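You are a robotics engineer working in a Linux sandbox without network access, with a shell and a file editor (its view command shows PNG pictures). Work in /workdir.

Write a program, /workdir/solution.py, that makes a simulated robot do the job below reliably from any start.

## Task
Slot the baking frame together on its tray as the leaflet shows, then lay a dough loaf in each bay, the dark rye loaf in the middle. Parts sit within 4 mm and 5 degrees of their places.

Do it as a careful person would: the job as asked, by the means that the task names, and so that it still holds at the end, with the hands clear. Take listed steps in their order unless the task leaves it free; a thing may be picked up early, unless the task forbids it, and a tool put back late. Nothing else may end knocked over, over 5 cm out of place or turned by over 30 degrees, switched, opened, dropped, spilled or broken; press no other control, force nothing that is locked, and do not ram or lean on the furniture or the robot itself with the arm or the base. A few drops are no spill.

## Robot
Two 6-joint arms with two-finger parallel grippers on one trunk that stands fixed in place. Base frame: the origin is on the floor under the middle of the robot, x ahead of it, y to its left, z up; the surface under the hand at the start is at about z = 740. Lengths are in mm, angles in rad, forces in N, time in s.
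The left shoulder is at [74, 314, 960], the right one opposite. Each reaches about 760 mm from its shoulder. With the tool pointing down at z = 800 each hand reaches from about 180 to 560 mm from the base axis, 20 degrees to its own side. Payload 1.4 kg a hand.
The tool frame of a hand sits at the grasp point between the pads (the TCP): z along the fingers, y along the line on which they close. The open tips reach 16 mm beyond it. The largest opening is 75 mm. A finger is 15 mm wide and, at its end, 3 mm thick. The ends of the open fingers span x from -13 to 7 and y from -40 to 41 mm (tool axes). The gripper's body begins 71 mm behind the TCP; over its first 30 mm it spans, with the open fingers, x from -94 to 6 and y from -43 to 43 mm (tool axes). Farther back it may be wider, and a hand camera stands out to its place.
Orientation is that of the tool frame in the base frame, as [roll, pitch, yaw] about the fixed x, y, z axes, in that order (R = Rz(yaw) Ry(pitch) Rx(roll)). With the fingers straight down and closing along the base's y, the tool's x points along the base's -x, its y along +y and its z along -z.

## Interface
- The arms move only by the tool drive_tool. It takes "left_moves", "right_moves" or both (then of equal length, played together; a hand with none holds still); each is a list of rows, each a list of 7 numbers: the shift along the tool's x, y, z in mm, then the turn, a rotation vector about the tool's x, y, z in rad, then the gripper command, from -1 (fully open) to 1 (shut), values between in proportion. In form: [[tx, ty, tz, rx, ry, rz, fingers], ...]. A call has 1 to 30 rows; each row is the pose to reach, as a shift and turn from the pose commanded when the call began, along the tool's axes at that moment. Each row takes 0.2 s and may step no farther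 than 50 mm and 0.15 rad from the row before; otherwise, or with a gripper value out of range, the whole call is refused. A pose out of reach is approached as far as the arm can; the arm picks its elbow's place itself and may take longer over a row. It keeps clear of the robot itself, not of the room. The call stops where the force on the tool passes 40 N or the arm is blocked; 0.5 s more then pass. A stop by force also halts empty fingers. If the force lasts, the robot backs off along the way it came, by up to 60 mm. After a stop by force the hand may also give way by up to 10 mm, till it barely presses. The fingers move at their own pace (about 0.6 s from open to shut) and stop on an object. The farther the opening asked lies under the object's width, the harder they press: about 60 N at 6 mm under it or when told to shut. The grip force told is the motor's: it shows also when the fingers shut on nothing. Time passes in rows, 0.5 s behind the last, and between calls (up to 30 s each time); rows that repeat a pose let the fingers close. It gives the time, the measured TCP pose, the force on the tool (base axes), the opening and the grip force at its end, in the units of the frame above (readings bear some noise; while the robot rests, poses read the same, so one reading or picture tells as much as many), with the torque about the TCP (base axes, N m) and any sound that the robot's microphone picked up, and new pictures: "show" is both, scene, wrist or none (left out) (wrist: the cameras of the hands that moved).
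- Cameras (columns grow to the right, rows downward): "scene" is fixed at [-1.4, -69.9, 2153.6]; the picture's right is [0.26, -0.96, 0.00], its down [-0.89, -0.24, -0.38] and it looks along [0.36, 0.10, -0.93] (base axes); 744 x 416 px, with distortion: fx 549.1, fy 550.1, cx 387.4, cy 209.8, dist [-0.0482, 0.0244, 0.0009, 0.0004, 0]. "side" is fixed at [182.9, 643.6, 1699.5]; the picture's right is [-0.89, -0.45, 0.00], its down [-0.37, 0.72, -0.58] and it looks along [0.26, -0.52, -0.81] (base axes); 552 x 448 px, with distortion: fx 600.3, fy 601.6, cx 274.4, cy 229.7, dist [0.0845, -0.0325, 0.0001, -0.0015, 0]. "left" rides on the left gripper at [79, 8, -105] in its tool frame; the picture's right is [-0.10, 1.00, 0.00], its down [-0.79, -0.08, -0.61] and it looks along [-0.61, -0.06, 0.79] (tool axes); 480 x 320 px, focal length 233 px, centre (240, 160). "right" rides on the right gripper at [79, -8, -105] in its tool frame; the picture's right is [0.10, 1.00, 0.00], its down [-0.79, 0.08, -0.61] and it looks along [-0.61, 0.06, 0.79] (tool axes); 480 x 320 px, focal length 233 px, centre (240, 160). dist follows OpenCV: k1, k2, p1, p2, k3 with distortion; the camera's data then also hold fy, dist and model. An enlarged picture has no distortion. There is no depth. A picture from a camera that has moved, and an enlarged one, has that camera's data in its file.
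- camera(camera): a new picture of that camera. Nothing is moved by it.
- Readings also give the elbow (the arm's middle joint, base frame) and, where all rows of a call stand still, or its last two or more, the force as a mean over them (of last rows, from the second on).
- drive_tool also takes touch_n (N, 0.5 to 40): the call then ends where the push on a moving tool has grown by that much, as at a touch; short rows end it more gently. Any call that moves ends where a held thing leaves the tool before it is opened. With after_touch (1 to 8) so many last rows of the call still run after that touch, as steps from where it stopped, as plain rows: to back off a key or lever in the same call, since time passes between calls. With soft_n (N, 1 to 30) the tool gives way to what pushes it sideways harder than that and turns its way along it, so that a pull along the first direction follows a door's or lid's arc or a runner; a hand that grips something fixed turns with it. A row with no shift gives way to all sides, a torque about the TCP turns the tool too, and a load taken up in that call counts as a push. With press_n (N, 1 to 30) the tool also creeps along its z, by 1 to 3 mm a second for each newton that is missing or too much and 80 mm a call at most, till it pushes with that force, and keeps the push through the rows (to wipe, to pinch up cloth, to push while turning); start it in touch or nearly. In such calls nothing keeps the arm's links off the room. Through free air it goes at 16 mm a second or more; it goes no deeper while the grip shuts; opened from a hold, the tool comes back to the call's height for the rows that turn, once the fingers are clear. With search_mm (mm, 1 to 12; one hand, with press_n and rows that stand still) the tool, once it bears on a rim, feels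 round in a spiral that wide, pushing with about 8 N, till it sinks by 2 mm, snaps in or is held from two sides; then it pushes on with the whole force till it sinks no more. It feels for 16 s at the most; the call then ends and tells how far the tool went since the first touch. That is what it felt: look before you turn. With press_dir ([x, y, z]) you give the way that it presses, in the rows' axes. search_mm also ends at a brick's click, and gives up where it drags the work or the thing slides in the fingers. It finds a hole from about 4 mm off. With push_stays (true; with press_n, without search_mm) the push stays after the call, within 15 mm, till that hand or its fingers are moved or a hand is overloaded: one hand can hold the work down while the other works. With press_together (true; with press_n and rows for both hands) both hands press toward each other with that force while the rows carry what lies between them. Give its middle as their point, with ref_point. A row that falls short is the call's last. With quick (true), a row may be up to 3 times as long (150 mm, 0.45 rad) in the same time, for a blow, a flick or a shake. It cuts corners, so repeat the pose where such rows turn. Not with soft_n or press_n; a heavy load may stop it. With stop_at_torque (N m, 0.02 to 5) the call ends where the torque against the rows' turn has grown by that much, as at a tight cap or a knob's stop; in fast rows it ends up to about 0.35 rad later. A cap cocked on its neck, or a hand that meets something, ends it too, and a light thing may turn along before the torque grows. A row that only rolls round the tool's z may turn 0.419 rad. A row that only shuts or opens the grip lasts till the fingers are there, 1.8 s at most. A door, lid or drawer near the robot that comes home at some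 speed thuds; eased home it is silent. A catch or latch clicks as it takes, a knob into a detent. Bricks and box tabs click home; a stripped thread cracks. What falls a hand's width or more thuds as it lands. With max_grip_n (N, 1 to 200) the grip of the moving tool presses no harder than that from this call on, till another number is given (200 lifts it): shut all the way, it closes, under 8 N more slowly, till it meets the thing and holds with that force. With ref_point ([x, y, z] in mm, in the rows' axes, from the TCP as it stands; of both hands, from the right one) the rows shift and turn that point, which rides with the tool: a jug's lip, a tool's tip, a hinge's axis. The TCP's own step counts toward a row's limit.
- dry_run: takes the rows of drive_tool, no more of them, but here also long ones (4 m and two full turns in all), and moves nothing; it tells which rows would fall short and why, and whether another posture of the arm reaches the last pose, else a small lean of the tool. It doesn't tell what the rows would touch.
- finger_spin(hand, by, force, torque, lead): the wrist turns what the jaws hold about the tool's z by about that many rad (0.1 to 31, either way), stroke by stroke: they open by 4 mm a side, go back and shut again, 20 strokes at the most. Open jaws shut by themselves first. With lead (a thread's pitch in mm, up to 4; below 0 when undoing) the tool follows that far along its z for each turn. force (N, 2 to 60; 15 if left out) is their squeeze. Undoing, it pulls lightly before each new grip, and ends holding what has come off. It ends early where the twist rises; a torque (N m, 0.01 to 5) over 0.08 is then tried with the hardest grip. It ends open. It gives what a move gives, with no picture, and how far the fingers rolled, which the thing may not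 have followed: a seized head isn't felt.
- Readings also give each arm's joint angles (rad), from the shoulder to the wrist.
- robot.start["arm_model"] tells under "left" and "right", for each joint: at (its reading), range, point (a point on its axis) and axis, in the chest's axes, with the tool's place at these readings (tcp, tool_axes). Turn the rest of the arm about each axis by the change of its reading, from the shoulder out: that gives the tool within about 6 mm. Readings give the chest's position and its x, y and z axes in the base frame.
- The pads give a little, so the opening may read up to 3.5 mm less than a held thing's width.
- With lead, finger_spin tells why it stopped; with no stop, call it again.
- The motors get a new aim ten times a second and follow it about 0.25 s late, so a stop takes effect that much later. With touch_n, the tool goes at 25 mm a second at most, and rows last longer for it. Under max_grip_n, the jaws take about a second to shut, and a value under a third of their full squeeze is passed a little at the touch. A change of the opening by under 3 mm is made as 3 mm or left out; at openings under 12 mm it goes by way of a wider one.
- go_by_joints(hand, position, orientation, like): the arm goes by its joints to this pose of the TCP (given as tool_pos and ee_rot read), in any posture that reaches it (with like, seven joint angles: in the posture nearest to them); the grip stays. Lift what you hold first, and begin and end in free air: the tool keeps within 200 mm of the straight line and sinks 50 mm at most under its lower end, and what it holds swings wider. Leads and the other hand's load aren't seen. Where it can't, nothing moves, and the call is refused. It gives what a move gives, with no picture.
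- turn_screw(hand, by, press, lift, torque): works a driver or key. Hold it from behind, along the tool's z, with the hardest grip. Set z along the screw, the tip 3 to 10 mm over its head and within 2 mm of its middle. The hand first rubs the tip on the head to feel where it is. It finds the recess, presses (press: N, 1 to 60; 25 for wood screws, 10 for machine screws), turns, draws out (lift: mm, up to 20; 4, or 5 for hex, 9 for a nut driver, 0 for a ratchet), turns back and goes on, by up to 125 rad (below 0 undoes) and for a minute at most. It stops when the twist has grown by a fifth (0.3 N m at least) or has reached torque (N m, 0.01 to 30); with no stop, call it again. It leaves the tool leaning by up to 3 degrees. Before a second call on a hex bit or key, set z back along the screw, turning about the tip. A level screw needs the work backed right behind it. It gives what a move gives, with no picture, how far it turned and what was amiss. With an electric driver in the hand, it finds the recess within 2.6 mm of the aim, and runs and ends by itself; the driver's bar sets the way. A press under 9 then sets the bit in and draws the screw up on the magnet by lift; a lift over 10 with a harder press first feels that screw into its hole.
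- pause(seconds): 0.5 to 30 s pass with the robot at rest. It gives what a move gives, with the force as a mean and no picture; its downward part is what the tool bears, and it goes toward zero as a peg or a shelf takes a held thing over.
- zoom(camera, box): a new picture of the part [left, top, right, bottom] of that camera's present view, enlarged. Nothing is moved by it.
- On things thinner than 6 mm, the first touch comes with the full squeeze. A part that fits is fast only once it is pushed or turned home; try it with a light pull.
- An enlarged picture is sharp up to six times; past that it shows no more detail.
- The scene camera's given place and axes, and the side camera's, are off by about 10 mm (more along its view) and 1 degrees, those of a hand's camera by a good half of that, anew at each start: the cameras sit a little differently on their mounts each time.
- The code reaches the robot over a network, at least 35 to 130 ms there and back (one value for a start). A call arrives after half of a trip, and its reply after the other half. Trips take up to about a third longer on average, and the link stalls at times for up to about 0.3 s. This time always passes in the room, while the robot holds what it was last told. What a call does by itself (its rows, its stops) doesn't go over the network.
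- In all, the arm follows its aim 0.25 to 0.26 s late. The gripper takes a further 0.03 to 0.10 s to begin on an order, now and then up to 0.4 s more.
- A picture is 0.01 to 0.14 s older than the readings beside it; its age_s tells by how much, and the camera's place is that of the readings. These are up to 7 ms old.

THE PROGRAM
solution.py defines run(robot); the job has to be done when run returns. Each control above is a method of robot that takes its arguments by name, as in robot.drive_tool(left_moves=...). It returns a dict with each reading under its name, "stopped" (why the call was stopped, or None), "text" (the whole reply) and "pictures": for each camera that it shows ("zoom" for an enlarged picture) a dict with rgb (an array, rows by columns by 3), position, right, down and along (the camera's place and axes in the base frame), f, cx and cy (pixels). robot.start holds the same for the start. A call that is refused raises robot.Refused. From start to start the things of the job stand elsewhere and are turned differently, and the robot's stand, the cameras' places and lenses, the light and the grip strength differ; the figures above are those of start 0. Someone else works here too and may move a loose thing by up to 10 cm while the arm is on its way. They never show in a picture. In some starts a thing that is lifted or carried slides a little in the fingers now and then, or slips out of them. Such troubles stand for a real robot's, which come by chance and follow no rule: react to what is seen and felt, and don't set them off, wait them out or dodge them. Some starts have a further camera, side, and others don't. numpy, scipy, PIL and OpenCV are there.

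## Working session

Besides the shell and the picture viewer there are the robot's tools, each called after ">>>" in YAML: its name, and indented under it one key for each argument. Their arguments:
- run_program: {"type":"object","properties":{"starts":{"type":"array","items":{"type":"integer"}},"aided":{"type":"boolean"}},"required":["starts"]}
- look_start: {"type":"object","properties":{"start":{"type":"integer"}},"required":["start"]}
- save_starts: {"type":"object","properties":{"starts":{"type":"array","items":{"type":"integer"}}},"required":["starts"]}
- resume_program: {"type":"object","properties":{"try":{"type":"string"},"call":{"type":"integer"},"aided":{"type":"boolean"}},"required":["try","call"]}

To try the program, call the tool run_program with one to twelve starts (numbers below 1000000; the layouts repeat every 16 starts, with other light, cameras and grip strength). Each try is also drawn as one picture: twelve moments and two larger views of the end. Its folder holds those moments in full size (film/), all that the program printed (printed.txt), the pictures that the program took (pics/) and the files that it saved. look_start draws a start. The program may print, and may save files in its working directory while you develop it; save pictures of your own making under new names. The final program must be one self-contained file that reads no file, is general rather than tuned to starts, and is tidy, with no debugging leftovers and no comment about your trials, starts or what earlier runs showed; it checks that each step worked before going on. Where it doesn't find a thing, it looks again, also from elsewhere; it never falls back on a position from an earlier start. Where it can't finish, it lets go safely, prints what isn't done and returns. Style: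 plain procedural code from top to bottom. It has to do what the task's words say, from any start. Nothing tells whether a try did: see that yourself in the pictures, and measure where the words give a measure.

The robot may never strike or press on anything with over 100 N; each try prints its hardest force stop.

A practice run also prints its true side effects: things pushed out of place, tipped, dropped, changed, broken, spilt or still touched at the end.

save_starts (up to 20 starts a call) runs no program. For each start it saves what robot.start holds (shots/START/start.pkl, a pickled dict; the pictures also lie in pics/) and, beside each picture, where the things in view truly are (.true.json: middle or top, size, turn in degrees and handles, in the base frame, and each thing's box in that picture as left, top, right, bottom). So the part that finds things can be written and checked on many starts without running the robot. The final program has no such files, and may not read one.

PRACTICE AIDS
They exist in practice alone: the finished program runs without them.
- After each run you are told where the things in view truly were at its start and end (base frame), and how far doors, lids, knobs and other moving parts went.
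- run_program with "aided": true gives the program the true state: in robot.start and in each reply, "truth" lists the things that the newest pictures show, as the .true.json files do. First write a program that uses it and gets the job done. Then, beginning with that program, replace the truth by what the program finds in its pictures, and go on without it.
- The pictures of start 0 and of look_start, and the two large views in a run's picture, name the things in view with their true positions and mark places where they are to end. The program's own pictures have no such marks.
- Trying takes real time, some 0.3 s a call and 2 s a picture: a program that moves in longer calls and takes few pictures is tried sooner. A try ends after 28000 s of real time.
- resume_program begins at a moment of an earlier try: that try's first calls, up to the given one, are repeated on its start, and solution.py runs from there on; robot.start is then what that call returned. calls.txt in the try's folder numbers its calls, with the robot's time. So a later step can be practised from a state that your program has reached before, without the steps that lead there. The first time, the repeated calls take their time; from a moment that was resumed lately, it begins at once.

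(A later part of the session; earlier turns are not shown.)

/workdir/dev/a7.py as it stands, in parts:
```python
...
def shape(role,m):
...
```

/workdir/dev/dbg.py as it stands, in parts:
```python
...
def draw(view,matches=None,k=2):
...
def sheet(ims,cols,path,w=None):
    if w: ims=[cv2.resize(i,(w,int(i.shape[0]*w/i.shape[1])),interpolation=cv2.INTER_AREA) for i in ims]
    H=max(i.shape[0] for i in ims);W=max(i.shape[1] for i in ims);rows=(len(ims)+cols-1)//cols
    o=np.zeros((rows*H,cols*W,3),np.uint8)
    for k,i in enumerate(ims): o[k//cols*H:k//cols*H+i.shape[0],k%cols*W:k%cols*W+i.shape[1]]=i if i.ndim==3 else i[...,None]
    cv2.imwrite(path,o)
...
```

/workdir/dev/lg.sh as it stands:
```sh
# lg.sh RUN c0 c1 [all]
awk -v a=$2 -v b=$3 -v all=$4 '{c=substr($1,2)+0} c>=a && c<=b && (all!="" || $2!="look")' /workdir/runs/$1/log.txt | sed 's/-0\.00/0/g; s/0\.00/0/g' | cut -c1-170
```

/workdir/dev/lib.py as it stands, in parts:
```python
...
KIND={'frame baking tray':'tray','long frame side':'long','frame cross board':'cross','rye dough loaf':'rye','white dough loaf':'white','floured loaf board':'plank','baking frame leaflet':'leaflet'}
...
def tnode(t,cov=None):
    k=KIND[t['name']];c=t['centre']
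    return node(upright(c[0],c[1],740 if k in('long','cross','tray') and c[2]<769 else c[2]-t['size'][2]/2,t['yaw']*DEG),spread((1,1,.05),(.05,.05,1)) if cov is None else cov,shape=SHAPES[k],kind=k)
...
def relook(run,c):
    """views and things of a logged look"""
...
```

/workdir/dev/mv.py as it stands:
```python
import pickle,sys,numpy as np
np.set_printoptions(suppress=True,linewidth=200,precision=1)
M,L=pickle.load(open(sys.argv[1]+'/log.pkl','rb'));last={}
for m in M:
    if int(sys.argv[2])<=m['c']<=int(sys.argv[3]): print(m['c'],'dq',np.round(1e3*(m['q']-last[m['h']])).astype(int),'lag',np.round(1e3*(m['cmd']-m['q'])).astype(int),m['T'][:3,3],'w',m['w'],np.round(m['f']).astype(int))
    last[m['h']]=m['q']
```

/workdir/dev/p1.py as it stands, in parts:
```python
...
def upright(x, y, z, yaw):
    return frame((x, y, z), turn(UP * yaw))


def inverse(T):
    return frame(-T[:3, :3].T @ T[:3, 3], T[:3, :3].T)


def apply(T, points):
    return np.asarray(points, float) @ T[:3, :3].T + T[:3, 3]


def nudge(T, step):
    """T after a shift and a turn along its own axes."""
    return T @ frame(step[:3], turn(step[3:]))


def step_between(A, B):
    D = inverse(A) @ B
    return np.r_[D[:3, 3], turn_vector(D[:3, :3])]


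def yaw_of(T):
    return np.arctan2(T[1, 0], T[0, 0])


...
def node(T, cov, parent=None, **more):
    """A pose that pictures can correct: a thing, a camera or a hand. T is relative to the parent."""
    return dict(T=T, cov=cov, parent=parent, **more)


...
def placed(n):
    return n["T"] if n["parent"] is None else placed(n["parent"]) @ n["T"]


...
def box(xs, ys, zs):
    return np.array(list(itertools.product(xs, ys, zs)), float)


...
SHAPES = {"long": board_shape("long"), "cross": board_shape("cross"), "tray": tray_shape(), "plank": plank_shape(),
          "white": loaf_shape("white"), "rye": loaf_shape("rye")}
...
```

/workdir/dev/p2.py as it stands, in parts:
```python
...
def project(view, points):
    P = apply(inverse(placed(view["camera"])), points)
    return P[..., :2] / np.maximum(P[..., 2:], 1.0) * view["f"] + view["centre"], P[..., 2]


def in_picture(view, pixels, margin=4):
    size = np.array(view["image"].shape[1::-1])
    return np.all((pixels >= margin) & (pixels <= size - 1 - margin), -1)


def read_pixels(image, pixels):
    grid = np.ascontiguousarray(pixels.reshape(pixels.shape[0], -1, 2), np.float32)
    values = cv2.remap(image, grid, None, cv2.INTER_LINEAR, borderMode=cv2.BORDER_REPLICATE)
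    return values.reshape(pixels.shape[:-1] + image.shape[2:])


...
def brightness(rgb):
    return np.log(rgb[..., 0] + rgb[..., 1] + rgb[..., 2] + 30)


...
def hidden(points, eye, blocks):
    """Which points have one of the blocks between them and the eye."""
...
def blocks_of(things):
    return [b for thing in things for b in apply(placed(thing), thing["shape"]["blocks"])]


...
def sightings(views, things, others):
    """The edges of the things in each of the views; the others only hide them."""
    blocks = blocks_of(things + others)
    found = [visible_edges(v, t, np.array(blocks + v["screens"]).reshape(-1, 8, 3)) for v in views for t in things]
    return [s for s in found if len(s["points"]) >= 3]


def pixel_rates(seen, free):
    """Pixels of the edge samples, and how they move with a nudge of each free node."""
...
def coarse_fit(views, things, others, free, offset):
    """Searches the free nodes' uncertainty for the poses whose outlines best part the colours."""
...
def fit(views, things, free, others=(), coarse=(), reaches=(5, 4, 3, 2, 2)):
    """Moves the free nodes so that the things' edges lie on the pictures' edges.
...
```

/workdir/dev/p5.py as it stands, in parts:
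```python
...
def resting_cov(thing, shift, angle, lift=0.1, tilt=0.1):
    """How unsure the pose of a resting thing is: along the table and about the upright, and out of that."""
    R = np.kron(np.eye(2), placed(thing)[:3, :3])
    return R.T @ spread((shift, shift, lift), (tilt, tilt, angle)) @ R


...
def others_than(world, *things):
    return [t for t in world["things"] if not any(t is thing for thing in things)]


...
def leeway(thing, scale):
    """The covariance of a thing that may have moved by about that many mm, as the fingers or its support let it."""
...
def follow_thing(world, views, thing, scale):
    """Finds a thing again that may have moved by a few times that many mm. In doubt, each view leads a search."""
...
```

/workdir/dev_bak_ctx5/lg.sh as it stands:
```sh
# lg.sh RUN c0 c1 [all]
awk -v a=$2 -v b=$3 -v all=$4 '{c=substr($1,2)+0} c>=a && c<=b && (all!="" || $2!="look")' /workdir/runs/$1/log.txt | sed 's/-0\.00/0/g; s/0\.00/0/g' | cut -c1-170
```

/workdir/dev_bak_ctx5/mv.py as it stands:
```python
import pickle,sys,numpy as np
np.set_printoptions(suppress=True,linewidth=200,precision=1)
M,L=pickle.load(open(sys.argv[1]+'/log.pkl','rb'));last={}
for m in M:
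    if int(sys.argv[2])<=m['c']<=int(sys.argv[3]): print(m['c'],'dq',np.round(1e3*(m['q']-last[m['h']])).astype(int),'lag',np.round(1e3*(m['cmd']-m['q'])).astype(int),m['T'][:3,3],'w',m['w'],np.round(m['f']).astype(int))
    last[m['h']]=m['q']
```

```bash
cd /workdir && python dev/mv.py runs/032_start173 405 413; grep -n "^ *41[01] " runs/032_start173/calls.txt | cut -c1-300; sh dev/lg.sh 032_start173 505 563 1 | cut -c1-120;  cat dev/p2.py
```

```text
405 dq [ -5 127   4 -93  13   6] lag [ -2  23 -22  13  20  16] [315.6 -92.1 821.3] w 43.7 [-5 -2  0]
406 dq [  2   0  -1   4 -11   0] lag [ 0 -5 -7 35 -4  3] [316.  -93.4 821.2] w 43.7 [ 1  0 -2]
407 dq [ 1 -1  0  6  5  0] lag [ 0 -4 -8 34 18  3] [314.7 -93.1 822.4] w 43.7 [-2 -1 -3]
411 dq [ -3  65  19 -60  15  12] lag [ -4  44   7 -35  13  11] [309.5 -93.7 794.4] w 43.7 [-4 -1  8]
412 dq [  -3 -131  -87  221   -1    3] lag [ -1 -34 -17  33  -6  12] [309.8 -94.1 869.2] w 43.7 [ 0  1 -5]
413 dq [ -1  -2 -23  -6  -9  -1] lag [ -5 -37  -2   0  -3 -12] [316.5 -91.7 871.4] w 43.7 [ 3  1 -4]
410:410 694.6 s camera
411:411 699.0 s drive_tool
c508   look 94/98 70/82 126/140 r d[-0.3 -0.2 0.4 | -0.04 0.04 -0.05]
c515   look 139/140 110/112 259/268 r d[0.2 -0.8 0.0 | 0.02 0.06 0.08] r:0.92
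c515 SEARCH
c520 == drag R0(u20 t-0)[2.7 -0.5 -0.0 | 0.04 -0.01 -0.27]
c524   look 443/530 738/743 461/483 r d[1.3 0.2 0.2 | 0.11 0.10 0.07] c:0.97
c526   look 424/442 r d[-0.2 -0.0 -0.3 | 0.01 0.07 0.04]
c528   look 404/433 r d[-0.3 0.4 -0.5 | 0.01 -0.01 -0.08]
c528 grip miss 0.7
c538   look 538/598 612/622 375/413 r d[-0.1 0.7 -0.1 | 0 0 -0.03]
c538 z745 miss 0.9 [0.5 -0.3 -0.8 | 0.22 0.09 -0.04]
c544   look 551/611 655/664 421/436 r d[0.2 0.5 0.1 | -0.03 -0.03 -0.04] c:0.93 l:0.96 l:0.94 c:0.95 c:0.95 c:0.94
c549 before  l(0.7 0.4 0.0) l(0.6 1.0 0.0) c(0.4 -0.5 0.1) c(1.2 -0.4 -0.2) c(1.1 -0.8 -0.3) c(1.0 -1.3 -0.4) w(-0.4 -0.
c554   look 613/649 580/598 369/430 l d[-0.4 0.7 -1.2 | -0.15 -0.04 0.04] t:0.92
c560   look 611/629 590/628 424/462 r d[0.6 -0.6 -0.1 | -0.07 -0.02 0.22] t:0.96
c563 inspect l(0.1 5.3 -0.2) l(0.8 5.8 -0.2) c(5.7 -0.5 -0.2) c(6.1 -0.5 -0.5) c(5.8 -0.5 -0.4) c(5.3 -1.1 -0.6) w(4.1 -
c563 == drag R3(u5 t-0)[5.3 -1.1 0.0 | 0 0 -0.58]


# ---------------------------------------------------------------- pictures

def colour_cast(pictures):
    """Gains that make the pale table top grey in these pictures of one camera."""
    table = box(np.arange(250, 720, 8), np.arange(-480, 480, 8), (TABLE,))
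    samples = []
    for picture in pictures:
        view = make_view(picture, node(camera_pose(picture), None, gains=np.ones(3)))
        pixels, depth = project(view, table)
        samples.append(read_pixels(view["image"], pixels)[in_picture(view, pixels) & (depth > 25)] + 1)
    samples = np.vstack(samples + [np.full((1, 3), 250.0)])
    samples = samples[samples.max(1) < 254]
    samples = samples[samples.min(1) >= np.percentile(samples.min(1), 65)]
    return np.median(samples.mean(1, keepdims=True) / samples, 0)


def camera_pose(picture):
    axes = np.array([picture["right"], picture["down"], picture["along"]]).T
    return frame(picture["position"], Rotation.from_matrix(axes).as_matrix())


def make_view(picture, camera, screens=()):
    """A picture with the node of its camera, and the robot's own blocks that may hide things in it."""
    image = cv2.GaussianBlur(picture["rgb"].astype(np.float32), (0, 0), 0.7) * camera["gains"].astype(np.float32)
    return dict(image=image, camera=camera, f=picture["f"], screens=list(screens),
                centre=np.array([picture["cx"], picture["cy"]]) - 0.5)


def project(view, points):
    P = apply(inverse(placed(view["camera"])), points)
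    return P[..., :2] / np.maximum(P[..., 2:], 1.0) * view["f"] + view["centre"], P[..., 2]


def in_picture(view, pixels, margin=4):
    size = np.array(view["image"].shape[1::-1])
    return np.all((pixels >= margin) & (pixels <= size - 1 - margin), -1)


def read_pixels(image, pixels):
    grid = np.ascontiguousarray(pixels.reshape(pixels.shape[0], -1, 2), np.float32)
    values = cv2.remap(image, grid, None, cv2.INTER_LINEAR, borderMode=cv2.BORDER_REPLICATE)
    return values.reshape(pixels.shape[:-1] + image.shape[2:])


def ramp(x, zero, one):
    return np.clip((x - zero) / (one - zero), 0, 1)


def warmth(rgb):
    return np.log((rgb[..., 0] + 12) / (rgb[..., 2] + 12))


def yellowness(rgb):
    return np.log((rgb[..., 1] + 12) ** 2 / ((rgb[..., 0] + 12) * (rgb[..., 2] + 12)))


def brightness(rgb):
    return np.log(rgb[..., 0] + rgb[..., 1] + rgb[..., 2] + 30)


def likeness(colour, rgb):
    """Grows by about one from the surroundings to a thing of that colour."""
    if colour == "dark":
        return -brightness(rgb) - 0.5 * ramp(warmth(rgb), 0.15, 0.5)
    if colour == "tray":  # scaled down, so that the edges of shadows count for little
        return -0.45 * np.maximum(brightness(rgb), 5.0) - 0.2 * ramp(warmth(rgb), 0.15, 0.5)
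    if colour == "white":
        pale = ramp(warmth(rgb), 0.05, 0.17) * ramp(warmth(rgb), 0.54, 0.38)
        return pale * (0.55 + 0.55 * ramp(yellowness(rgb), 0.02, 0.08)) + 0.5 * np.minimum(brightness(rgb) - 5.7, 0)
    if colour == "rye":
        return ramp(warmth(rgb), 0.15, 0.42) * ramp(yellowness(rgb), 0.1, 0.04) * 1.3 * np.log(270 / (rgb[..., 0] + 12))
    if colour == "plank":
        return ramp(warmth(rgb), 0.08, 0.3)
    return ramp(warmth(rgb), 0.15, 0.5) * ramp(rgb[..., 0], 12, 32)


def hidden(points, eye, blocks):
    """Which points have one of the blocks between them and the eye."""
    result = np.zeros(len(points), bool)
    rays = eye - points
    for block, normals, offsets in zip(blocks, *faces_of(blocks)):
        middle = block.mean(0)
        near = np.linalg.norm(np.cross(unit(rays), eye - middle), axis=1) < np.linalg.norm(block - middle, axis=1).max()
        which = np.flatnonzero(near & ~result)
        rate = rays[which] @ normals.T + 1e-9
        cut = (offsets - points[which] @ normals.T) / rate
        result[which] = np.where(rate < 0, cut, 0).max(1, initial=0) < np.where(rate > 0, cut, 1).min(1, initial=1)
    return result


def blocks_of(things):
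    return [b for thing in things for b in apply(placed(thing), thing["shape"]["blocks"])]


def visible_edges(view, thing, blocks):
    """Edge samples of a thing in a view: points on it, their outward image normals, and which are outline."""
    T, eye = placed(thing), placed(view["camera"])[:3, 3]
    local_eye = apply(inverse(T), eye)
    shape = thing["shape"]
    points, along, first, second = (shape["edges"] if "edges" in shape else hull_outline(shape["hull"], local_eye)).swapaxes(0, 1)
    sight = unit(local_eye - points)
    facing = np.stack([np.sum(first * sight, 1), np.sum(second * sight, 1)])
    outline = facing.min(0) < 0.03
    pixels, depth = project(view, apply(T, points))
    keep = (facing.max(0) > 0) & (depth > 25) & in_picture(view, pixels)
    if shape["colour"] != "wood":
        keep &= facing.min(0) <= 0
    else:
        keep &= (facing.min(0) <= 0) | (facing.min(0) > 0.12)
    keep[keep] = ~hidden(apply(T, (points + 0.4 * (first + second) + 1.5 * sight)[keep]), eye, blocks)
    tangent = project(view, apply(T, points + along))[0] - pixels
    normals = unit(tangent[:, ::-1] * (1, -1))
    outward = project(view, apply(T, points + 0.5 * (first + second)))[0] - pixels
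    normals *= np.where(np.sum(normals * outward, 1) < 0, -1, 1)[:, None]
    weight = np.minimum(1, np.linalg.norm(tangent, axis=1) / 2)
    worth = weight * (3 - 2 * abs(along[:, 0]) if shape["colour"] == "wood" else 1)
    slack = np.clip(shape.get("rough", 0) * view["f"] / np.linalg.norm(local_eye), 1, 3)
    return dict(view=view, thing=thing, points=points[keep], normals=normals[keep], outline=outline[keep],
                weight=weight[keep] * shape.get("trust", 1), worth=worth[keep], slack=slack)


def sightings(views, things, others):
    """The edges of the things in each of the views; the others only hide them."""
    blocks = blocks_of(things + others)
    found = [visible_edges(v, t, np.array(blocks + v["screens"]).reshape(-1, 8, 3)) for v in views for t in things]
    return [s for s in found if len(s["points"]) >= 3]


def pixel_rates(seen, free):
    """Pixels of the edge samples, and how they move with a nudge of each free node."""
    view = seen["view"]
    X = apply(placed(seen["thing"]), seen["points"])
    pixels, depth = project(view, X)
    axes = placed(view["camera"])[:3, :3].T
    rate = (view["f"] * axes[:2] - (pixels - view["centre"])[..., None] * axes[2]) / np.maximum(depth, 1)[:, None, None]
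    J = np.zeros((len(X), 2, 6 * len(free)))
    for k, n in enumerate(free):
        sign = any(n is m for m in lineage(seen["thing"])) - any(n is m for m in lineage(view["camera"]))
        if sign:
            T = placed(n)
            J[..., 6 * k:6 * k + 3] = sign * rate @ T[:3, :3]
            J[..., 6 * k + 3:6 * k + 6] = sign * np.cross((X - T[:3, 3])[:, None], rate) @ T[:3, :3]
    return pixels, J


def match_edges(seen, pixels, reach):
    """For each sample, how far along its normal the picture's edge lies, and how clear that edge is."""
    normals, colour = seen["normals"], seen["thing"]["shape"]["colour"]
    steps = np.arange(-reach - 3, reach + 3.1, 0.5)
    line = pixels[:, None] + normals[:, None] * steps[:, None]
    tangent = (normals[:, ::-1] * (1, -1))[:, None]
    profile = sum(read_pixels(seen["view"]["image"], line + k * tangent) for k in (-1.5, 0, 1.5)) / 3
    slope = np.linalg.norm(profile[:, 6:-4] - profile[:, 4:-6], axis=2) / (profile[:, 5:-5].mean((1, 2))[:, None] + 40)
    like = likeness(colour, profile)
    inside, outside = like[:, 1:-11], like[:, 11:-1]
    gate = ramp(inside - outside, 0.1, 0.4) * seen["outline"][:, None]
    if colour in LOAVES:
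        warm = warmth(profile)
        slope = np.hypot(0.7 * slope, 1.7 * (warm[:, 6:-4] - warm[:, 4:-6]))
        gate = np.maximum(gate, ramp(warm[:, 1:-11] - warm[:, 11:-1], 0.05, 0.15) * ramp(warm[:, 11:-1], 0.4, 0.25))
    coloured = np.where(seen["outline"][:, None], inside, np.minimum(inside, outside))
    gate = np.maximum(gate, 0.4 * ramp(coloured, 0.5, 0.8))
    before, here, after = slope[:, :-2], slope[:, 1:-1], slope[:, 2:]
    clear = gate * ramp(here, 0.025, 0.09) * ((here >= before) & (here > after))
    best = np.argmax(clear * np.sqrt(here) * np.exp(-0.7 * (steps[6:-6] / reach) ** 2), 1)
    before, here, after, clear = (a[np.arange(len(best)), best] for a in (before, here, after, clear))
    return steps[6:-6][best] + 0.25 * np.clip((after - before) / np.maximum(2 * here - before - after, 1e-6), -1, 1), clear


def joint_cov(free):
    cov = np.zeros((6 * len(free), 6 * len(free)))
    for k, n in enumerate(free):
        cov[6 * k:6 * k + 6, 6 * k:6 * k + 6] = n["cov"]
    return cov


def coarse_fit(views, things, others, free, offset):
    """Searches the free nodes' uncertainty for the poses whose outlines best part the colours."""
    rng = np.random.default_rng(0)
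    root = np.linalg.cholesky(joint_cov(free))
    terms = []
    for seen in sightings(views, things, others):
        pixels, J = pixel_rates(seen, free)
        pick = np.flatnonzero(seen["outline"])
        pick = pick[::1 + len(pick) // 60]
        if len(pick) and J.any():
            like = likeness(seen["thing"]["shape"]["colour"], seen["view"]["image"]).astype(np.float32)
            weight = seen["worth"][pick] * np.sqrt(seen["outline"].sum() / len(pick))
            terms.append((like, pixels[pick], seen["normals"][pick], J[pick] @ root, weight))
    centre = -np.linalg.solve(root, offset)
    best = np.stack([centre, 0 * centre])
    for count, width, gap in ((3000, 1.3, 6), (1200, 0.5, 5), (900, 0.25, 3.5), (700, 0.12, 2.5), (500, 0.05, 2)):
        trials = np.vstack([best, best[rng.integers(len(best), size=count)] + width * rng.normal(size=(count, len(root)))])
        score = -0.5 * np.sum((trials - centre) ** 2, 1)
        for like, pixels, normals, J, weight in terms:
            moved = pixels + (trials @ J.reshape(-1, len(root)).T).reshape(len(trials), -1, 2)
            drop = read_pixels(like, moved - gap * normals) - read_pixels(like, moved + gap * normals)
            score += np.clip(drop, -0.3, 0.8) @ weight
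        best = trials[np.argsort(-score)[:count // 60]]
    return root @ best[0]


def fit(views, things, free, others=(), coarse=(), reaches=(5, 4, 3, 2, 2)):
    """Moves the free nodes so that the things' edges lie on the pictures' edges.

    Things and views get "shown" and "found": how much outline should be seen, and how much of it was.
    A thing's "matched" and "worst" are the shares that were found in its best and its worst view.
    Returns the covariance of the free nodes.
    """
    others, priors = list(others), [n["T"] for n in free]
    for _ in range(2 if coarse else 0):
        offset = np.concatenate([step_between(T, n["T"]) for c in coarse for T, n in zip(priors, free) if n is c])
        for n, step in zip(coarse, coarse_fit(views, things, others, coarse, offset).reshape(-1, 6)):
            n["T"] = nudge(n["T"], step)
    prior_info = np.linalg.inv(joint_cov(free))
    info = prior_info
    for reach in reaches:
        matches = []
        for seen in sightings(views, things, others):
            pixels = pixel_rates(seen, [])[0]
            shift, clear = match_edges(seen, pixels, round(reach * seen["slack"]))
            matches.append((seen, pixels + seen["normals"] * shift[:, None], clear))
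        for _ in range(3):
            info = prior_info.copy()
            pull = -prior_info @ np.array([step_between(T, n["T"]) for T, n in zip(priors, free)]).ravel()
            for seen, target, clear in matches:
                pixels, J = pixel_rates(seen, free)
                seen["miss"] = np.sum((target - pixels) * seen["normals"], 1)
                rows = np.einsum("nk,nkd->nd", seen["normals"], J)
                weight = seen["weight"] * clear ** 2 / (1 + (seen["miss"] / (0.35 * reach * seen["slack"])) ** 2) ** 1.5
                info += rows.T @ (rows * weight[:, None])
                pull += rows.T @ (weight * seen["miss"])
            for n, step in zip(free, np.linalg.solve(info, pull).reshape(-1, 6)):
                n["T"] = nudge(n["T"], step)
    for item in things + views:
        item.update(shown=0.0, found=0.0, matched=0.0, worst=1.0)
    for seen, _, clear in matches:
        thing, weight = seen["thing"], seen["worth"] * seen["outline"]
        found = weight @ ((clear > 0.2) & (abs(seen["miss"]) < 1.5 * seen["slack"]))
        shown = max(found, weight.sum() * thing["shape"].get("showing", 1))
        thing["matched"] = max(thing["matched"], found / (shown + 5))
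        thing["worst"] = min(thing["worst"], (found + 10) / (shown + 10))
        for item in (thing, seen["view"]):
            item.update(shown=item["shown"] + shown, found=item["found"] + found)
    DEBUG(views, matches)  #DEV
    return np.linalg.inv(info)
```

```bash
cd /workdir && python -c "
import cv2,numpy as np
ims=[cv2.imread(f'runs/032_start173/l{c}.jpg') for c in (410,544,560)]
ims=[cv2.resize(i,(1400,i.shape[0]*1400//i.shape[1]),interpolation=cv2.INTER_AREA) for i in ims]
cv2.imwrite('v/a.png',np.vstack(ims))"; sed -n '/^def gripper_blocks/,/^def /p;/^def finger_blocks/,/^def /p' dev/p1.py dev/p3.py; grep -n "FINGER\|HAND_CAMERA" dev/p1.py dev/p3.py | head
```

```text
def gripper_blocks(width):
    """Nine blocks that enclose the fingers and the palm, and one for the motor, in the tool's axes."""
    sections = [(16, -8, 2.5), (-12, -27, 7.5), (-27, -37, 14), (-50, -55, 23), (-71, -92, 26)]
    fingers = [[(6 if front else back, side * (width / 2 + thick * outer), z)
                for front in (0, 1) for outer in (0, 1) for z, back, thick in pair]
               for side in (-1, 1) for pair in zip(sections, sections[1:])]
    return np.array(fingers + [box((-94, 7), (-48, 48), (-101, -63)), box((-80, -8), (-36, 36), (-200, -101))])


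SHAPES = {"long": board_shape("long"), "cross": board_shape("cross"), "tray": tray_shape(), "plank": plank_shape(),
          "white": loaf_shape("white"), "rye": loaf_shape("rye")}
HAND_CAMERA = box((62, 98), (-24, 24), (-124, -88))


# ---------------------------------------------------------------- arm kinematics

JOINTS = [0, 1, 3, 4, 5, 6]
SQUARE = np.array([0, 0, 1, 1, 1, 0]) * np.pi / 2
AXES = np.eye(3)[[2, 1, 1, 1, 0, 2]]
TOOL_DOWN = np.diag([-1.0, 1.0, -1.0])

# How the joints trail their command at the usual load (N m), and how that grows with each N m beyond it.
USUAL_LOAD = np.array([0.0, 9.8, 4.6, 0.4, 0.07, 0.0])
DEAD_BAND = np.array([5.5, 24.0, 13.0, 10.0, 11.0, 9.5]) * 1e-3
BAND_GROWTH = np.array([0.0, 3.8, 1.0, 5.0, 15.0, 0.0]) * 1e-3
SAG = np.array([0.0, -2.5, -3.5, 0.0, 0.0, 0.0]) * 1e-3
SAG_GROWTH = np.array([0.0, -2.1, -1.2, 0.0, 0.0, 0.0]) * 1e-3
STIFFNESS = np.array([80.0, 80.0, 80.0, 10.0, 10.0, 10.0])
STEP_SCATTER = np.array([1.0, 3.5, 4.0, 1.6, 1.6, 2.0]) * 1e-3


def about(axis, point, angle):
dev/p1.py:218:HAND_CAMERA = box((62, 98), (-24, 24), (-124, -88))
dev/p3.py:173:    blocks = list(apply(arm["tool"]["T"], np.vstack([gripper_blocks(arm["width"]), [HAND_CAMERA]])))
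```

View /workdir/v/a.png

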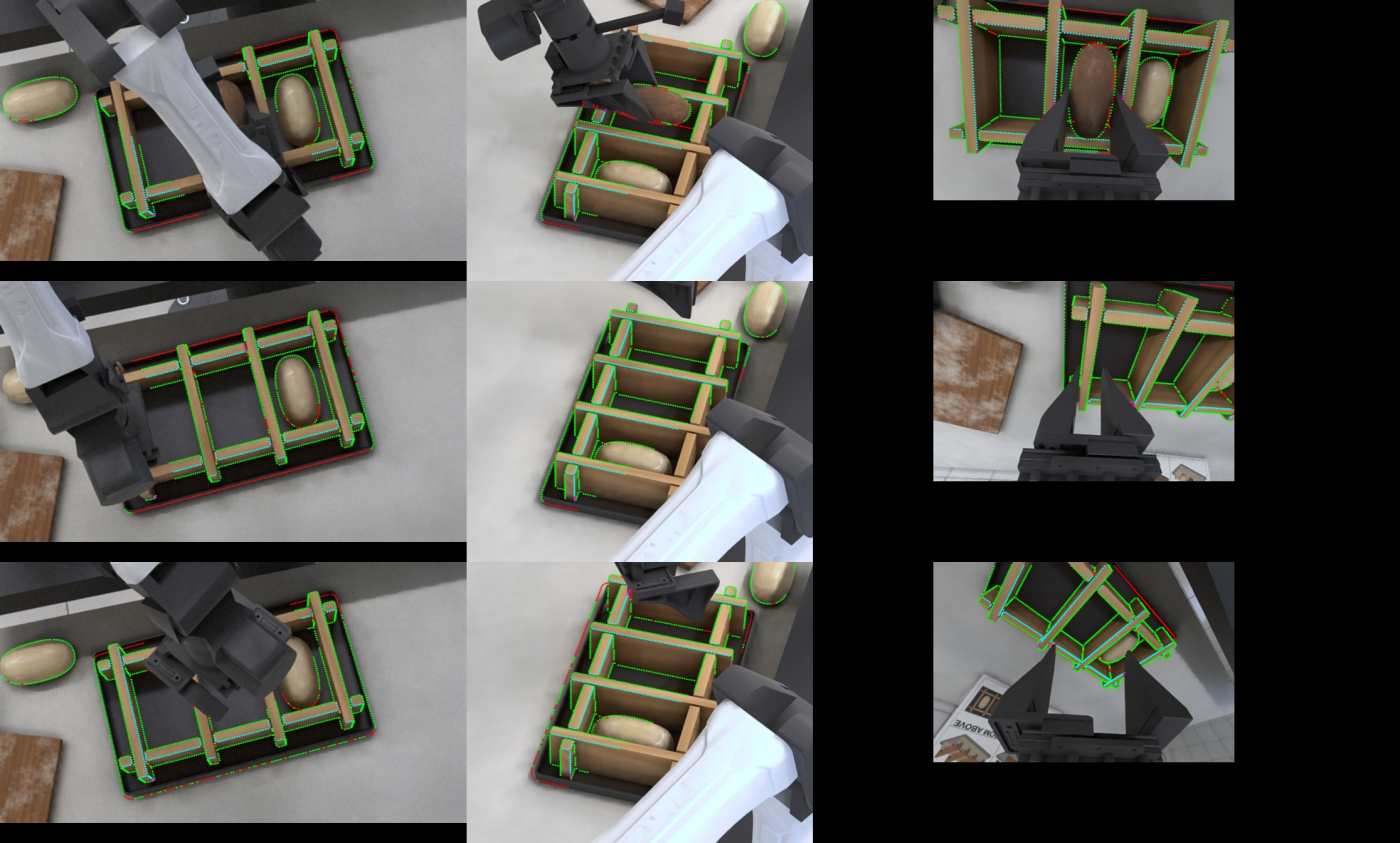

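```bash
cd /workdir && cat > dev/t6.py <<'EOF'
# believed vs true offset of the long sides from the tray, over time (aided runs)
exec(open('/workdir/dev/lib.py').read())
def rel(tray,longs):
    T=upright(*tray[:2,3],0,yaw_of(tray)%np.pi);p=[apply(inverse(T),l[:3,3]) for l in longs];p=[q for q in p if abs(q[1])<80 and q[2]<750]
    return np.mean(p,0)[:2] if len(p)==2 else None
for run in sys.argv[1:]:
    M,L=pickle.load(open('runs/'+run+'/log.pkl','rb'));out=[];last=None
    for l in L:
        if not l['truth']: continue
        tt=[tnode(t) for t in l['truth'] if KIND.get(t['name']) in('tray','long')]
        g=lambda k:[t['T'] for t in tt if t['kind']==k];b=lambda k:[T for kk,T,h in l['things'] if kk==k and not h]
        if not g('tray') or not b('tray'): continue
        a,c=rel(g('tray')[0],g('long')),rel(b('tray')[0],b('long'))
        if a is None or c is None: continue
        e=c-a
        if last is None or np.abs(e-last).max()>1.2: out.append('c%d(%.1f %.1f)'%(l['c'],*e));last=e
    print(run[9:],' '.join(out[:22]),'end(%.1f %.1f) true(%.1f %.1f)'%(*e,*a))
EOF
python dev/t6.py $(ls runs | grep 032_); python - <<'EOF'
exec(open('/workdir/dev/lib.py').read())
ims=[]
for c in (544,560):
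    views,things=relook('runs/032_start173',c)
    tr=[t for t in things if t['kind']=='tray'][0];tr['cov']=leeway(tr,1e-3)
    fit(views,[tr],[tr],[t for t in things if t is not tr],reaches=(5,))
    for v in views[:2]:
        v2=dict(v);im=draw(v,k=4);im=(255*(im/255.)**.6).astype(np.uint8)
        for p in ((150,98,8),(150,-98,8)):
            x,y=(project(v,apply(tr['T'],np.array([p],float)))[0][0]*4).astype(int);ims.append(im[max(0,y-150):y+150,max(0,x-170):x+170])
sheet(ims,4,'v/a.png')
EOF
sed -n '/^def tray_shape/,/^def /p' dev/p1.py
```

```text
143 c113(0.4 -0.7) end(0.4 -0.5) true(0.5 0.1)
160 c103(0.6 0.2) end(-0.2 0.4) true(-1.5 0.4)
def tray_shape():
    """The dark tray. Up to half of its outline may be lost in shadows."""
    a, b, h = TRAY_SIZE[0] / 2, TRAY_SIZE[1] / 2, TRAY_SIZE[2]
    arc = np.linspace(0, np.pi / 2, 4)
    hull = [(sx * (a - 8 + r * np.cos(t)), sy * (b - 8 + r * np.sin(t)), z) for sx in (-1, 1) for sy in (-1, 1)
            for t in arc for r, z in ((0.5, 0), (4.2, 1), (7, 3.8), (8, 7.5), (8, h - 1.5), (7, h))]
    blocks = [box((3 - a, a - 3), (3 - b, b - 3), (2, TRAY_FLOOR - 1))]
    for s in (-1, 1):
        blocks += [box((s * (a - 4), s * (a - 2)), (4 - b, b - 4), (3, h)),
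                   box((4 - a, a - 4), (s * (b - 4), s * (b - 2)), (3, h))]
    return dict(hull=np.array(hull), blocks=np.array(blocks), colour="tray", size=np.array(TRAY_SIZE),
                trust=0.6, rough=0.7, showing=0.5)


def plank_shape():Traceback (most recent call last):
  File "/workdir/dev/t6.py", line 17, in <module>
    print(run[9:],' '.join(out[:22]),'end(%.1f %.1f) true(%.1f %.1f)'%(*e,*a))
                                                                      ^^^^^^^
TypeError: Value after * must be an iterable, not NoneType
```

View /workdir/v/a.png

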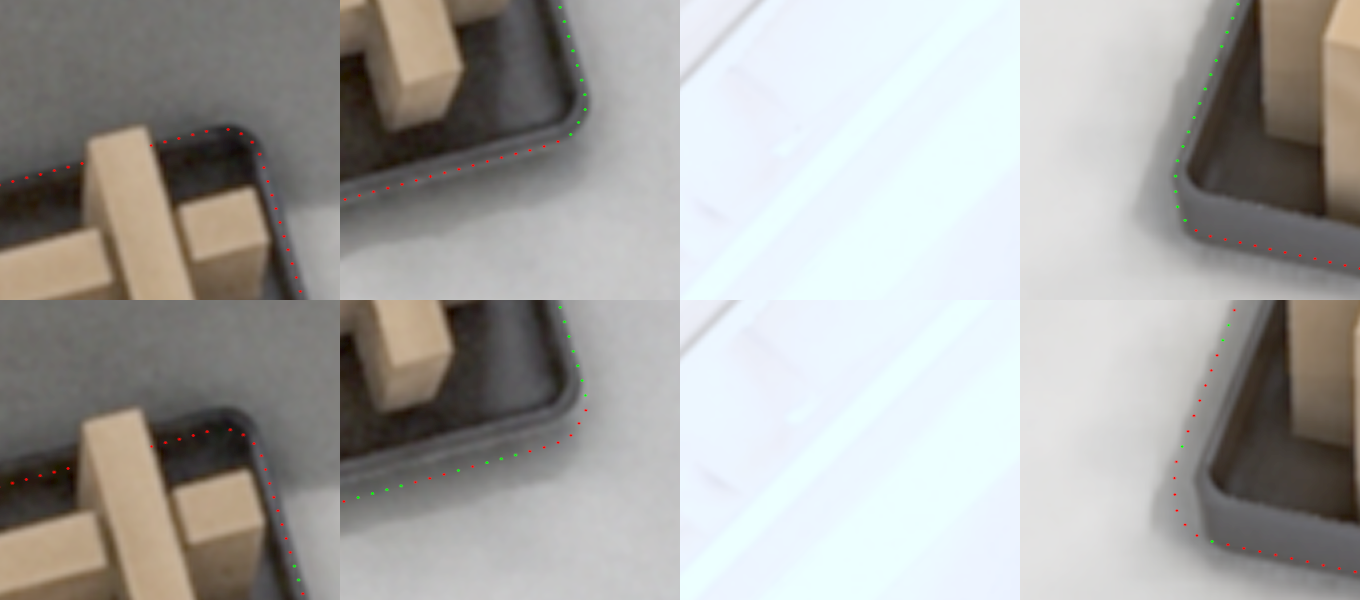

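```bash
cd /workdir; sed -i "s/        e=c-a$/        e=c-a;a0=a/; s/%(\*e,\*a))/%(*e,*a0))/" dev/t6.py && python dev/t6.py $(ls runs | grep '03[12]_' | grep -v 162); sed -n '/^def hull_outline/,/^def /p' dev/p1.py; sed -n 1,40p dev/p1.py
```

```text
10 c135(0.1 -0.1) c203(2.0 0.5) c213(0.6 0.7) c345(-3.1 0.2) c357(-0.8 0.5) c366(-0.6 -0.8) c585(-0.1 0.8) c658(-0.5 -0.9) end(-0.4 -0.8) true(1.0 -0.5)
3 c380(-0.8 0.4) c506(-0.2 -1.0) end(-0.7 -0.6) true(0.5 -0.1)
5 c107(-0.3 0.1) c333(1.0 -0.3) c516(-0.4 -0.3) end(-0.3 -0.0) true(-0.1 -1.5)
143 c113(0.4 -0.7) end(0.4 -0.5) true(0.5 0.1)
160 c103(0.6 0.2) end(-0.2 0.4) true(-1.5 0.4)
166 c125(0.2 -0.2) end(0.8 -0.5) true(-0.5 0.5)
167 c98(0.3 -0.4) end(-0.0 -0.2) true(0.6 0.4)
168 c103(0.3 -0.3) c450(-1.0 -0.2) c466(-0.7 -1.6) c522(-0.3 -0.0) end(-0.0 -0.3) true(-0.0 0.5)
169 c122(0.6 -0.3) c163(-0.9 -0.1) c341(0.5 -0.3) end(-0.4 -0.5) true(-1.9 -0.9)
171 c100(-0.1 0.2) end(-0.2 0.2) true(1.0 -0.4)
172 c167(-0.2 -0.6) c613(1.0 -0.5) end(0.3 -0.8) true(-0.6 0.9)
173 c115(0.6 0.3) c560(0.3 5.0) c619(-0.4 0.0) c682(0.4 4.7) c722(0.0 0.2) end(0.6 -0.0) true(0.9 -2.0)
174 c106(-0.2 0.4) end(-0.5 0.3) true(-0.4 0.6)
175 c103(1.1 -0.1) c190(-0.1 -0.2) end(-0.1 -0.1) true(0.5 0.1)
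def hull_outline(hull, eye):
    back = unit(eye - np.clip(eye, hull.min(0), hull.max(0)) + 1e-6)
    right = np.linalg.svd(back[None])[2][1]
    flat = (hull - eye) @ np.array([right, np.cross(back, right)]).T / np.maximum((eye - hull) @ back, 1)[:, None]
    rim = cv2.convexHull((1000 * flat).astype(np.float32), returnPoints=False)[:, 0]
    return outline_samples(hull[np.r_[rim, rim[0]]], eye)


def finger_shape(side, camera_side):
"""Slots the baking frame together on its tray and lays a loaf in each bay.

Edge models of the tray, the boards, the loaves and the fingers are fitted to the pictures. That tells
where the things are, where each hand truly is, and how a part lies in the fingers. Units: mm and rad.
"""
import itertools

import cv2
import numpy as np
from scipy.spatial import Delaunay, KDTree
from scipy.spatial.transform import Rotation

SIDE = {"left": 1, "right": -1}
DEG = np.pi / 180
UP = np.array([0.0, 0.0, 1.0])
TABLE = 740.0
WORK_MIDDLE = np.array([440.0, 0.0, TABLE])
TRAY_SIZE = (334.0, 197.0, 16.0)
TRAY_FLOOR = 4.0
LOAF_SIZE = (98.3, 52.4, 37.8)
PLANK_SIZE = (280.0, 170.0, 12.0)
THICK, HEIGHT = 12.0, 55.0
FRAME_TOP = TABLE + TRAY_FLOOR + HEIGHT
LENGTH = {"long": 312.0, "cross": 175.0}
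SLOTS = {"long": (-132.0, -44.0, 44.0, 132.0), "cross": (-63.5, 63.5)}
SLOT_WIDTH, SLOT_DEPTH, LEAD_WIDTH, LEAD_DEPTH = 13.0, 28.0, 2.5, 5.0
LOAVES = ("rye", "white")
WEIGHT = {"long": 1.15, "cross": 0.65, "rye": 1.2, "white": 1.2}
OPEN = 75.0


# ---------------------------------------------------------------- frames

def turn(vector):
    return cv2.Rodrigues(np.asarray(vector, float))[0]


def turn_vector(R):
    return Rotation.from_matrix(R).as_rotvec()
```

```bash
cd /workdir && cat > dev/t7.py <<'EOF'
# data set: looks with fixed + hand views and a good tray pose
exec(open('/workdir/dev/lib.py').read())
D=[]
for run in sorted(glob.glob('runs/03[12]_*')+glob.glob('runs/027_*')):
    M,L=pickle.load(open(run+'/log.pkl','rb'))
    L=[l for l in L if len(l['cams'])>=2 and l['tool'] is not None and l['c']<540]
    L=[l for l in L if any(k=='tray' and np.linalg.norm((T-l['tool'])[:2,3])<170 for k,T,h in l['things'])]
    for l in [L[0],L[len(L)//3],L[2*len(L)//3],L[-1]]:
        views,things=relook(run,l['c'])
        for v in views: v['image']=v['image'].astype(np.float16)
        D.append((run[5:],l['c'],views,[(t['kind'],t['T']) for t in things]))
pickle.dump(D,open('/tmp/trays.pkl','wb'));print(len(D))
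rows={}
for run,c,views,things in D[::4]+D[3::4]:
    things=[node(T,None,kind=k,shape=SHAPES[k]) for k,T in things];tr=[t for t in things if t['kind']=='tray'][0]
    for v in views:
        v['image']=v['image'].astype(np.float32);eye=placed(v['camera'])[:3,3];name='scene' if eye[2]>1950 else 'side' if eye[2]>1400 else 'hand'
        bl=np.array(blocks_of([t for t in things if t is not tr])+list(v['screens'])).reshape(-1,8,3)
        for ax,h,o in((0,167,98.5),(1,98.5,167)):
            for sg in(-1,1):
                P=np.zeros((40,97,3));P[...,2]=16;P[...,1-ax]=np.linspace(15-o,o-15,40)[:,None];P[...,ax]=sg*(h+np.linspace(-12,12,97))
                X=apply(tr['T'],P);px=project(v,X)[0];ok=in_picture(v,px).all(1)&~hidden(X[:,10],eye,bl)&~hidden(X[:,60],eye,bl)
                if ok.sum()>6: rows.setdefault((name,bool(sg*apply(inverse(tr['T']),eye)[ax]>h)),[]).append(read_pixels(v['image'],px[ok]).mean(0))
ims=[cv2.resize((255*(np.clip(np.array(r),0,255)[...,::-1]/255)**.5).astype(np.uint8),(194,500),interpolation=cv2.INTER_NEAREST) for k,r in sorted(rows.items())]
for i in ims: i[::20,96]=(0,0,255);i[::20,72]=(0,255,0)
print(sorted(rows));sheet(ims,6,'v/a.png')
EOF
python dev/t7.py; sed -n '/^def outline_samples/,/^def /p' dev/p1.py
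```

```text
100
[('hand', False), ('hand', True), ('scene', False), ('scene', True), ('side', False), ('side', True)]
def outline_samples(line, eye, spacing=3.0):
    """Edge samples along a line that shows as an outline from the eye, with the thing on its left."""
    travel = np.r_[0, np.cumsum(np.linalg.norm(np.cross(np.diff(line, axis=0), unit(eye - line[1:])), axis=1))]
    stops = np.arange(spacing / 2, travel[-1] - 1, spacing)
    points, before, after = (np.stack([np.interp(stops + d, travel, c) for c in line.T], 1) for d in (0, -1, 1))
    sight = unit(eye - points)
    outward = unit(np.cross(after - before, sight))
    return np.stack([points, np.cross(sight, outward), unit(outward + sight), unit(outward - sight)], 1)


def hull_outline(hull, eye):
```

View /workdir/v/a.png

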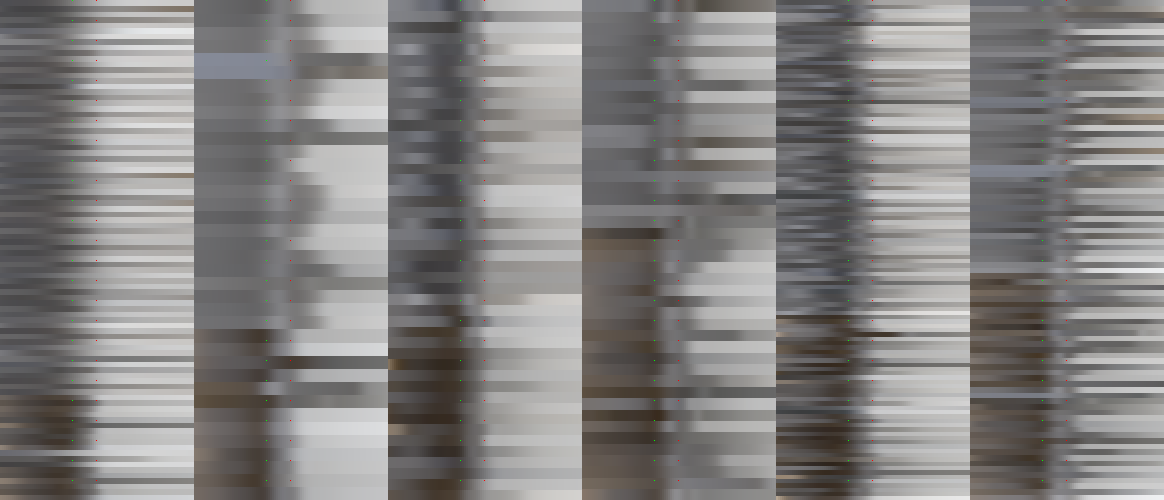

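```bash
cd /workdir && cat > dev/t8.py <<'EOF'
import os;os.environ['OMP_NUM_THREADS']='1';os.environ['OPENBLAS_NUM_THREADS']='1'
exec(open('/workdir/dev/lib.py').read())
from multiprocessing import Pool
cv2.setNumThreads(1)
D=pickle.load(open('/tmp/trays.pkl','rb'))
_like=likeness;_ho=hull_outline;K=dict(s=2.5,m='both')
def likeness(c,rgb): return -K['s']*brightness(rgb) if c=='rim' else _like(c,rgb)
H=SHAPES['tray']['hull'];top=H[H[:,2]==16];inner=top*(164/166,95.5/97.5,1);H2=H.copy()
def hull_outline(h,eye): return _ho(h,eye) if h is not H2 else _ho(inner,eye) if K['m']=='inner' else np.vstack([_ho(h,eye),_ho(inner,eye)])
RIM=dict(SHAPES['tray'],hull=H2,colour='rim',blocks=SHAPES['tray']['blocks'][:1])
VAR=[None,('both',1.2),('both',2.5),('both',5),('inner',2.5)]
def job(a):
    i,noside=a;run,c,views,things=D[i];views=[dict(v,image=v['image'].astype(np.float32)) for v in views if not(noside and 1400<placed(v['camera'])[2,3]<1950)]
    things=[node(T,None,kind=k,shape=SHAPES[k],overturned=False) for k,T in things];tr=[t for t in things if t['kind']=='tray'][0];T0=tr['T']
    w=dict(things=things,planks=[]);rng=np.random.default_rng(i);tr['T']=T0@upright(*rng.normal(size=2)*2,0,rng.normal()*.004)
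    follow_thing(w,views,tr,3);out=[];oth=others_than(w,tr)
    for v in VAR:
        t=dict(tr)
        if v:
            K['m'],K['s']=v;t.update(shape=RIM,cov=resting_cov(t,4,.4,.02,.01));t['T']=nudge(t['T'],coarse_fit(views,[t],oth,[t],np.zeros(6)))
        out.append(step_between(T0,t['T'])[[0,1,5]]*(1,1,150))
    return out
with Pool(os.cpu_count()) as p:
    for ns in(0,1):
        R=np.array(p.map(job,[(i,ns) for i in range(len(D))]));E=np.linalg.norm(R,axis=2)
        for k,v in enumerate(VAR): print(ns,v,'med %.2f'%np.median(E[:,k]),'>1.5:',(E[:,k]>1.5).sum(),'>2.5:',(E[:,k]>2.5).sum(),[(D[i][0][9:],D[i][1],round(E[i,k],1)) for i in np.argsort(-E[:,k])[:4]])
EOF
nproc; time python dev/t8.py | sed 's/np.float64//g'
```

```text
2
0 None med 0.15 >1.5: 8 >2.5: 8 [('155', 140, (9.4)), ('141', 260, (5.5)), ('173', 538, (4.9)), ('173', 169, (4.9))]
0 ('both', 1.2) med 0.78 >1.5: 8 >2.5: 3 [('141', 130, (6.4)), ('141', 260, (5.1)), ('141', 359, (4.9)), ('138', 20, (2.4))]
0 ('both', 2.5) med 0.79 >1.5: 10 >2.5: 4 [('141', 130, (6.4)), ('171', 161, (5.6)), ('141', 359, (4.9)), ('141', 260, (4.7))]
0 ('both', 5) med 0.85 >1.5: 16 >2.5: 5 [('171', 161, (5.4)), ('141', 260, (4.9)), ('141', 130, (4.8)), ('141', 359, (4.2))]
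0 ('inner', 2.5) med 0.79 >1.5: 13 >2.5: 6 [('171', 161, (11.2)), ('141', 130, (5.6)), ('141', 260, (5.0)), ('141', 359, (4.4))]
1 None med 0.41 >1.5: 13 >2.5: 6 [('173', 538, (4.8)), ('143', 226, (4.7)), ('175', 330, (3.3)), ('141', 359, (3.3))]
1 ('both', 1.2) med 0.97 >1.5: 24 >2.5: 8 [('173', 20, (12.1)), ('141', 130, (7.1)), ('171', 161, (5.3)), ('141', 359, (5.1))]
1 ('both', 2.5) med 1.08 >1.5: 26 >2.5: 8 [('173', 20, (12.1)), ('171', 161, (5.2)), ('141', 260, (5.0)), ('141', 130, (4.7))]
1 ('both', 5) med 1.07 >1.5: 26 >2.5: 12 [('173', 20, (11.7)), ('171', 161, (5.4)), ('141', 130, (5.2)), ('141', 260, (4.9))]
1 ('inner', 2.5) med 1.34 >1.5: 41 >2.5: 15 [('173', 20, (12.4)), ('173', 169, (12.2)), ('169', 20, (6.3)), ('141', 130, (5.9))]
real	0m26.068s
user	0m46.399s
sys	0m2.194s
```

```bash
cd /workdir && python - <<'EOF'
s=open('dev/t8.py').read()
s=s.replace("VAR=[None,('both',1.2),('both',2.5),('both',5),('inner',2.5)]","""VAR=[None,(.1,1,0),(.2,1,0),(.3,1,0),(.1,.6,0),(.2,1,1),(.2,1,2)]
def snap(views,t,oth,cap,gap):
    steps=np.zeros((29*29*5,6));steps[:,[0,1,5]]=box(np.arange(-7,7.1,.5),np.arange(-7,7.1,.5),np.arange(-2,3)*.005);sc=0
    t['shape']=RIM
    for s in sightings(views,[t],oth):
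        px,J=pixel_rates(s,[t]);mv=px[::2]+(steps@J[::2].reshape(-1,6).T).reshape(len(steps),-1,2);L=brightness(s['view']['image']);n=s['normals'][::2]*gap
        sc=sc+np.tanh((read_pixels(L,mv+n)-read_pixels(L,mv-n))/cap)@s['weight'][::2]
    t['T']=nudge(t['T'],steps[np.argmax(sc)]);t['shape']=SHAPES['tray']
""")
s=s.replace("""            K['m'],K['s']=v;t.update(shape=RIM,cov=resting_cov(t,4,.4,.02,.01));t['T']=nudge(t['T'],coarse_fit(views,[t],oth,[t],np.zeros(6)))""","""            snap(views,t,oth,*v[:2])
            if v[2]: t['cov']=leeway(t,1.5);fit(views,[t],[t],oth,reaches=[(2,2),(5,4,3,2,2)][v[2]-1])""")
s=s.replace("for k,v in enumerate(VAR): print","i141=[i for i in range(len(D)) if '141' in D[i][0]];print(R[i141,2,1]);E[i141]=0\n        for k,v in enumerate(VAR): print")
open('dev/t8.py','w').write(s)
EOF
time python dev/t8.py | sed 's/np.float64//g'
```

```text
[0.83 5.2  5.49 4.67]
0 None med 0.14 >1.5: 6 >2.5: 6 [('155', 140, (9.4)), ('173', 538, (4.9)), ('173', 169, (4.9)), ('173', 372, (4.5))]
0 (0.1, 1, 0) med 0.73 >1.5: 3 >2.5: 1 [('3', 20, (2.7)), ('155', 140, (2.5)), ('142', 20, (1.9)), ('150', 22, (1.4))]
0 (0.2, 1, 0) med 0.70 >1.5: 3 >2.5: 1 [('3', 20, (2.6)), ('155', 140, (2.5)), ('173', 538, (1.7)), ('142', 20, (1.5))]
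0 (0.3, 1, 0) med 0.62 >1.5: 3 >2.5: 2 [('155', 140, (2.6)), ('3', 20, (2.6)), ('173', 538, (1.7)), ('142', 20, (1.5))]
0 (0.1, 0.6, 0) med 0.70 >1.5: 3 >2.5: 2 [('155', 140, (2.9)), ('3', 20, (2.6)), ('162', 98, (1.9)), ('142', 20, (1.5))]
0 (0.2, 1, 1) med 0.14 >1.5: 1 >2.5: 0 [('155', 140, (2.5)), ('142', 153, (1.1)), ('173', 538, (1.0)), ('166', 20, (1.0))]
0 (0.2, 1, 2) med 0.13 >1.5: 2 >2.5: 0 [('155', 140, (2.4)), ('144', 436, (2.1)), ('144', 20, (1.2)), ('142', 153, (1.1))]
[0.55 6.61 4.56 5.72]
1 None med 0.39 >1.5: 11 >2.5: 5 [('173', 538, (4.8)), ('143', 226, (4.7)), ('175', 330, (3.3)), ('5', 141, (2.9))]
1 (0.1, 1, 0) med 0.92 >1.5: 20 >2.5: 11 [('175', 330, (13.3)), ('143', 282, (11.6)), ('166', 485, (10.8)), ('169', 538, (10.3))]
1 (0.2, 1, 0) med 0.81 >1.5: 18 >2.5: 10 [('175', 330, (13.3)), ('143', 282, (11.6)), ('166', 485, (10.8)), ('169', 538, (10.3))]
1 (0.3, 1, 0) med 0.77 >1.5: 17 >2.5: 12 [('175', 330, (13.3)), ('143', 282, (11.6)), ('166', 485, (10.8)), ('169', 538, (10.3))]
1 (0.1, 0.6, 0) med 0.82 >1.5: 19 >2.5: 11 [('175', 330, (13.3)), ('143', 282, (11.6)), ('166', 485, (10.8)), ('169', 538, (10.3))]
1 (0.2, 1, 1) med 0.43 >1.5: 15 >2.5: 10 [('175', 330, (13.3)), ('143', 282, (11.6)), ('166', 485, (10.8)), ('169', 538, (10.3))]
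1 (0.2, 1, 2) med 0.45 >1.5: 16 >2.5: 10 [('175', 330, (13.3)), ('143', 282, (11.6)), ('166', 485, (10.8)), ('169', 538, (10.3))]
real	0m52.961s
user	1m37.914s
sys	0m4.939s
```

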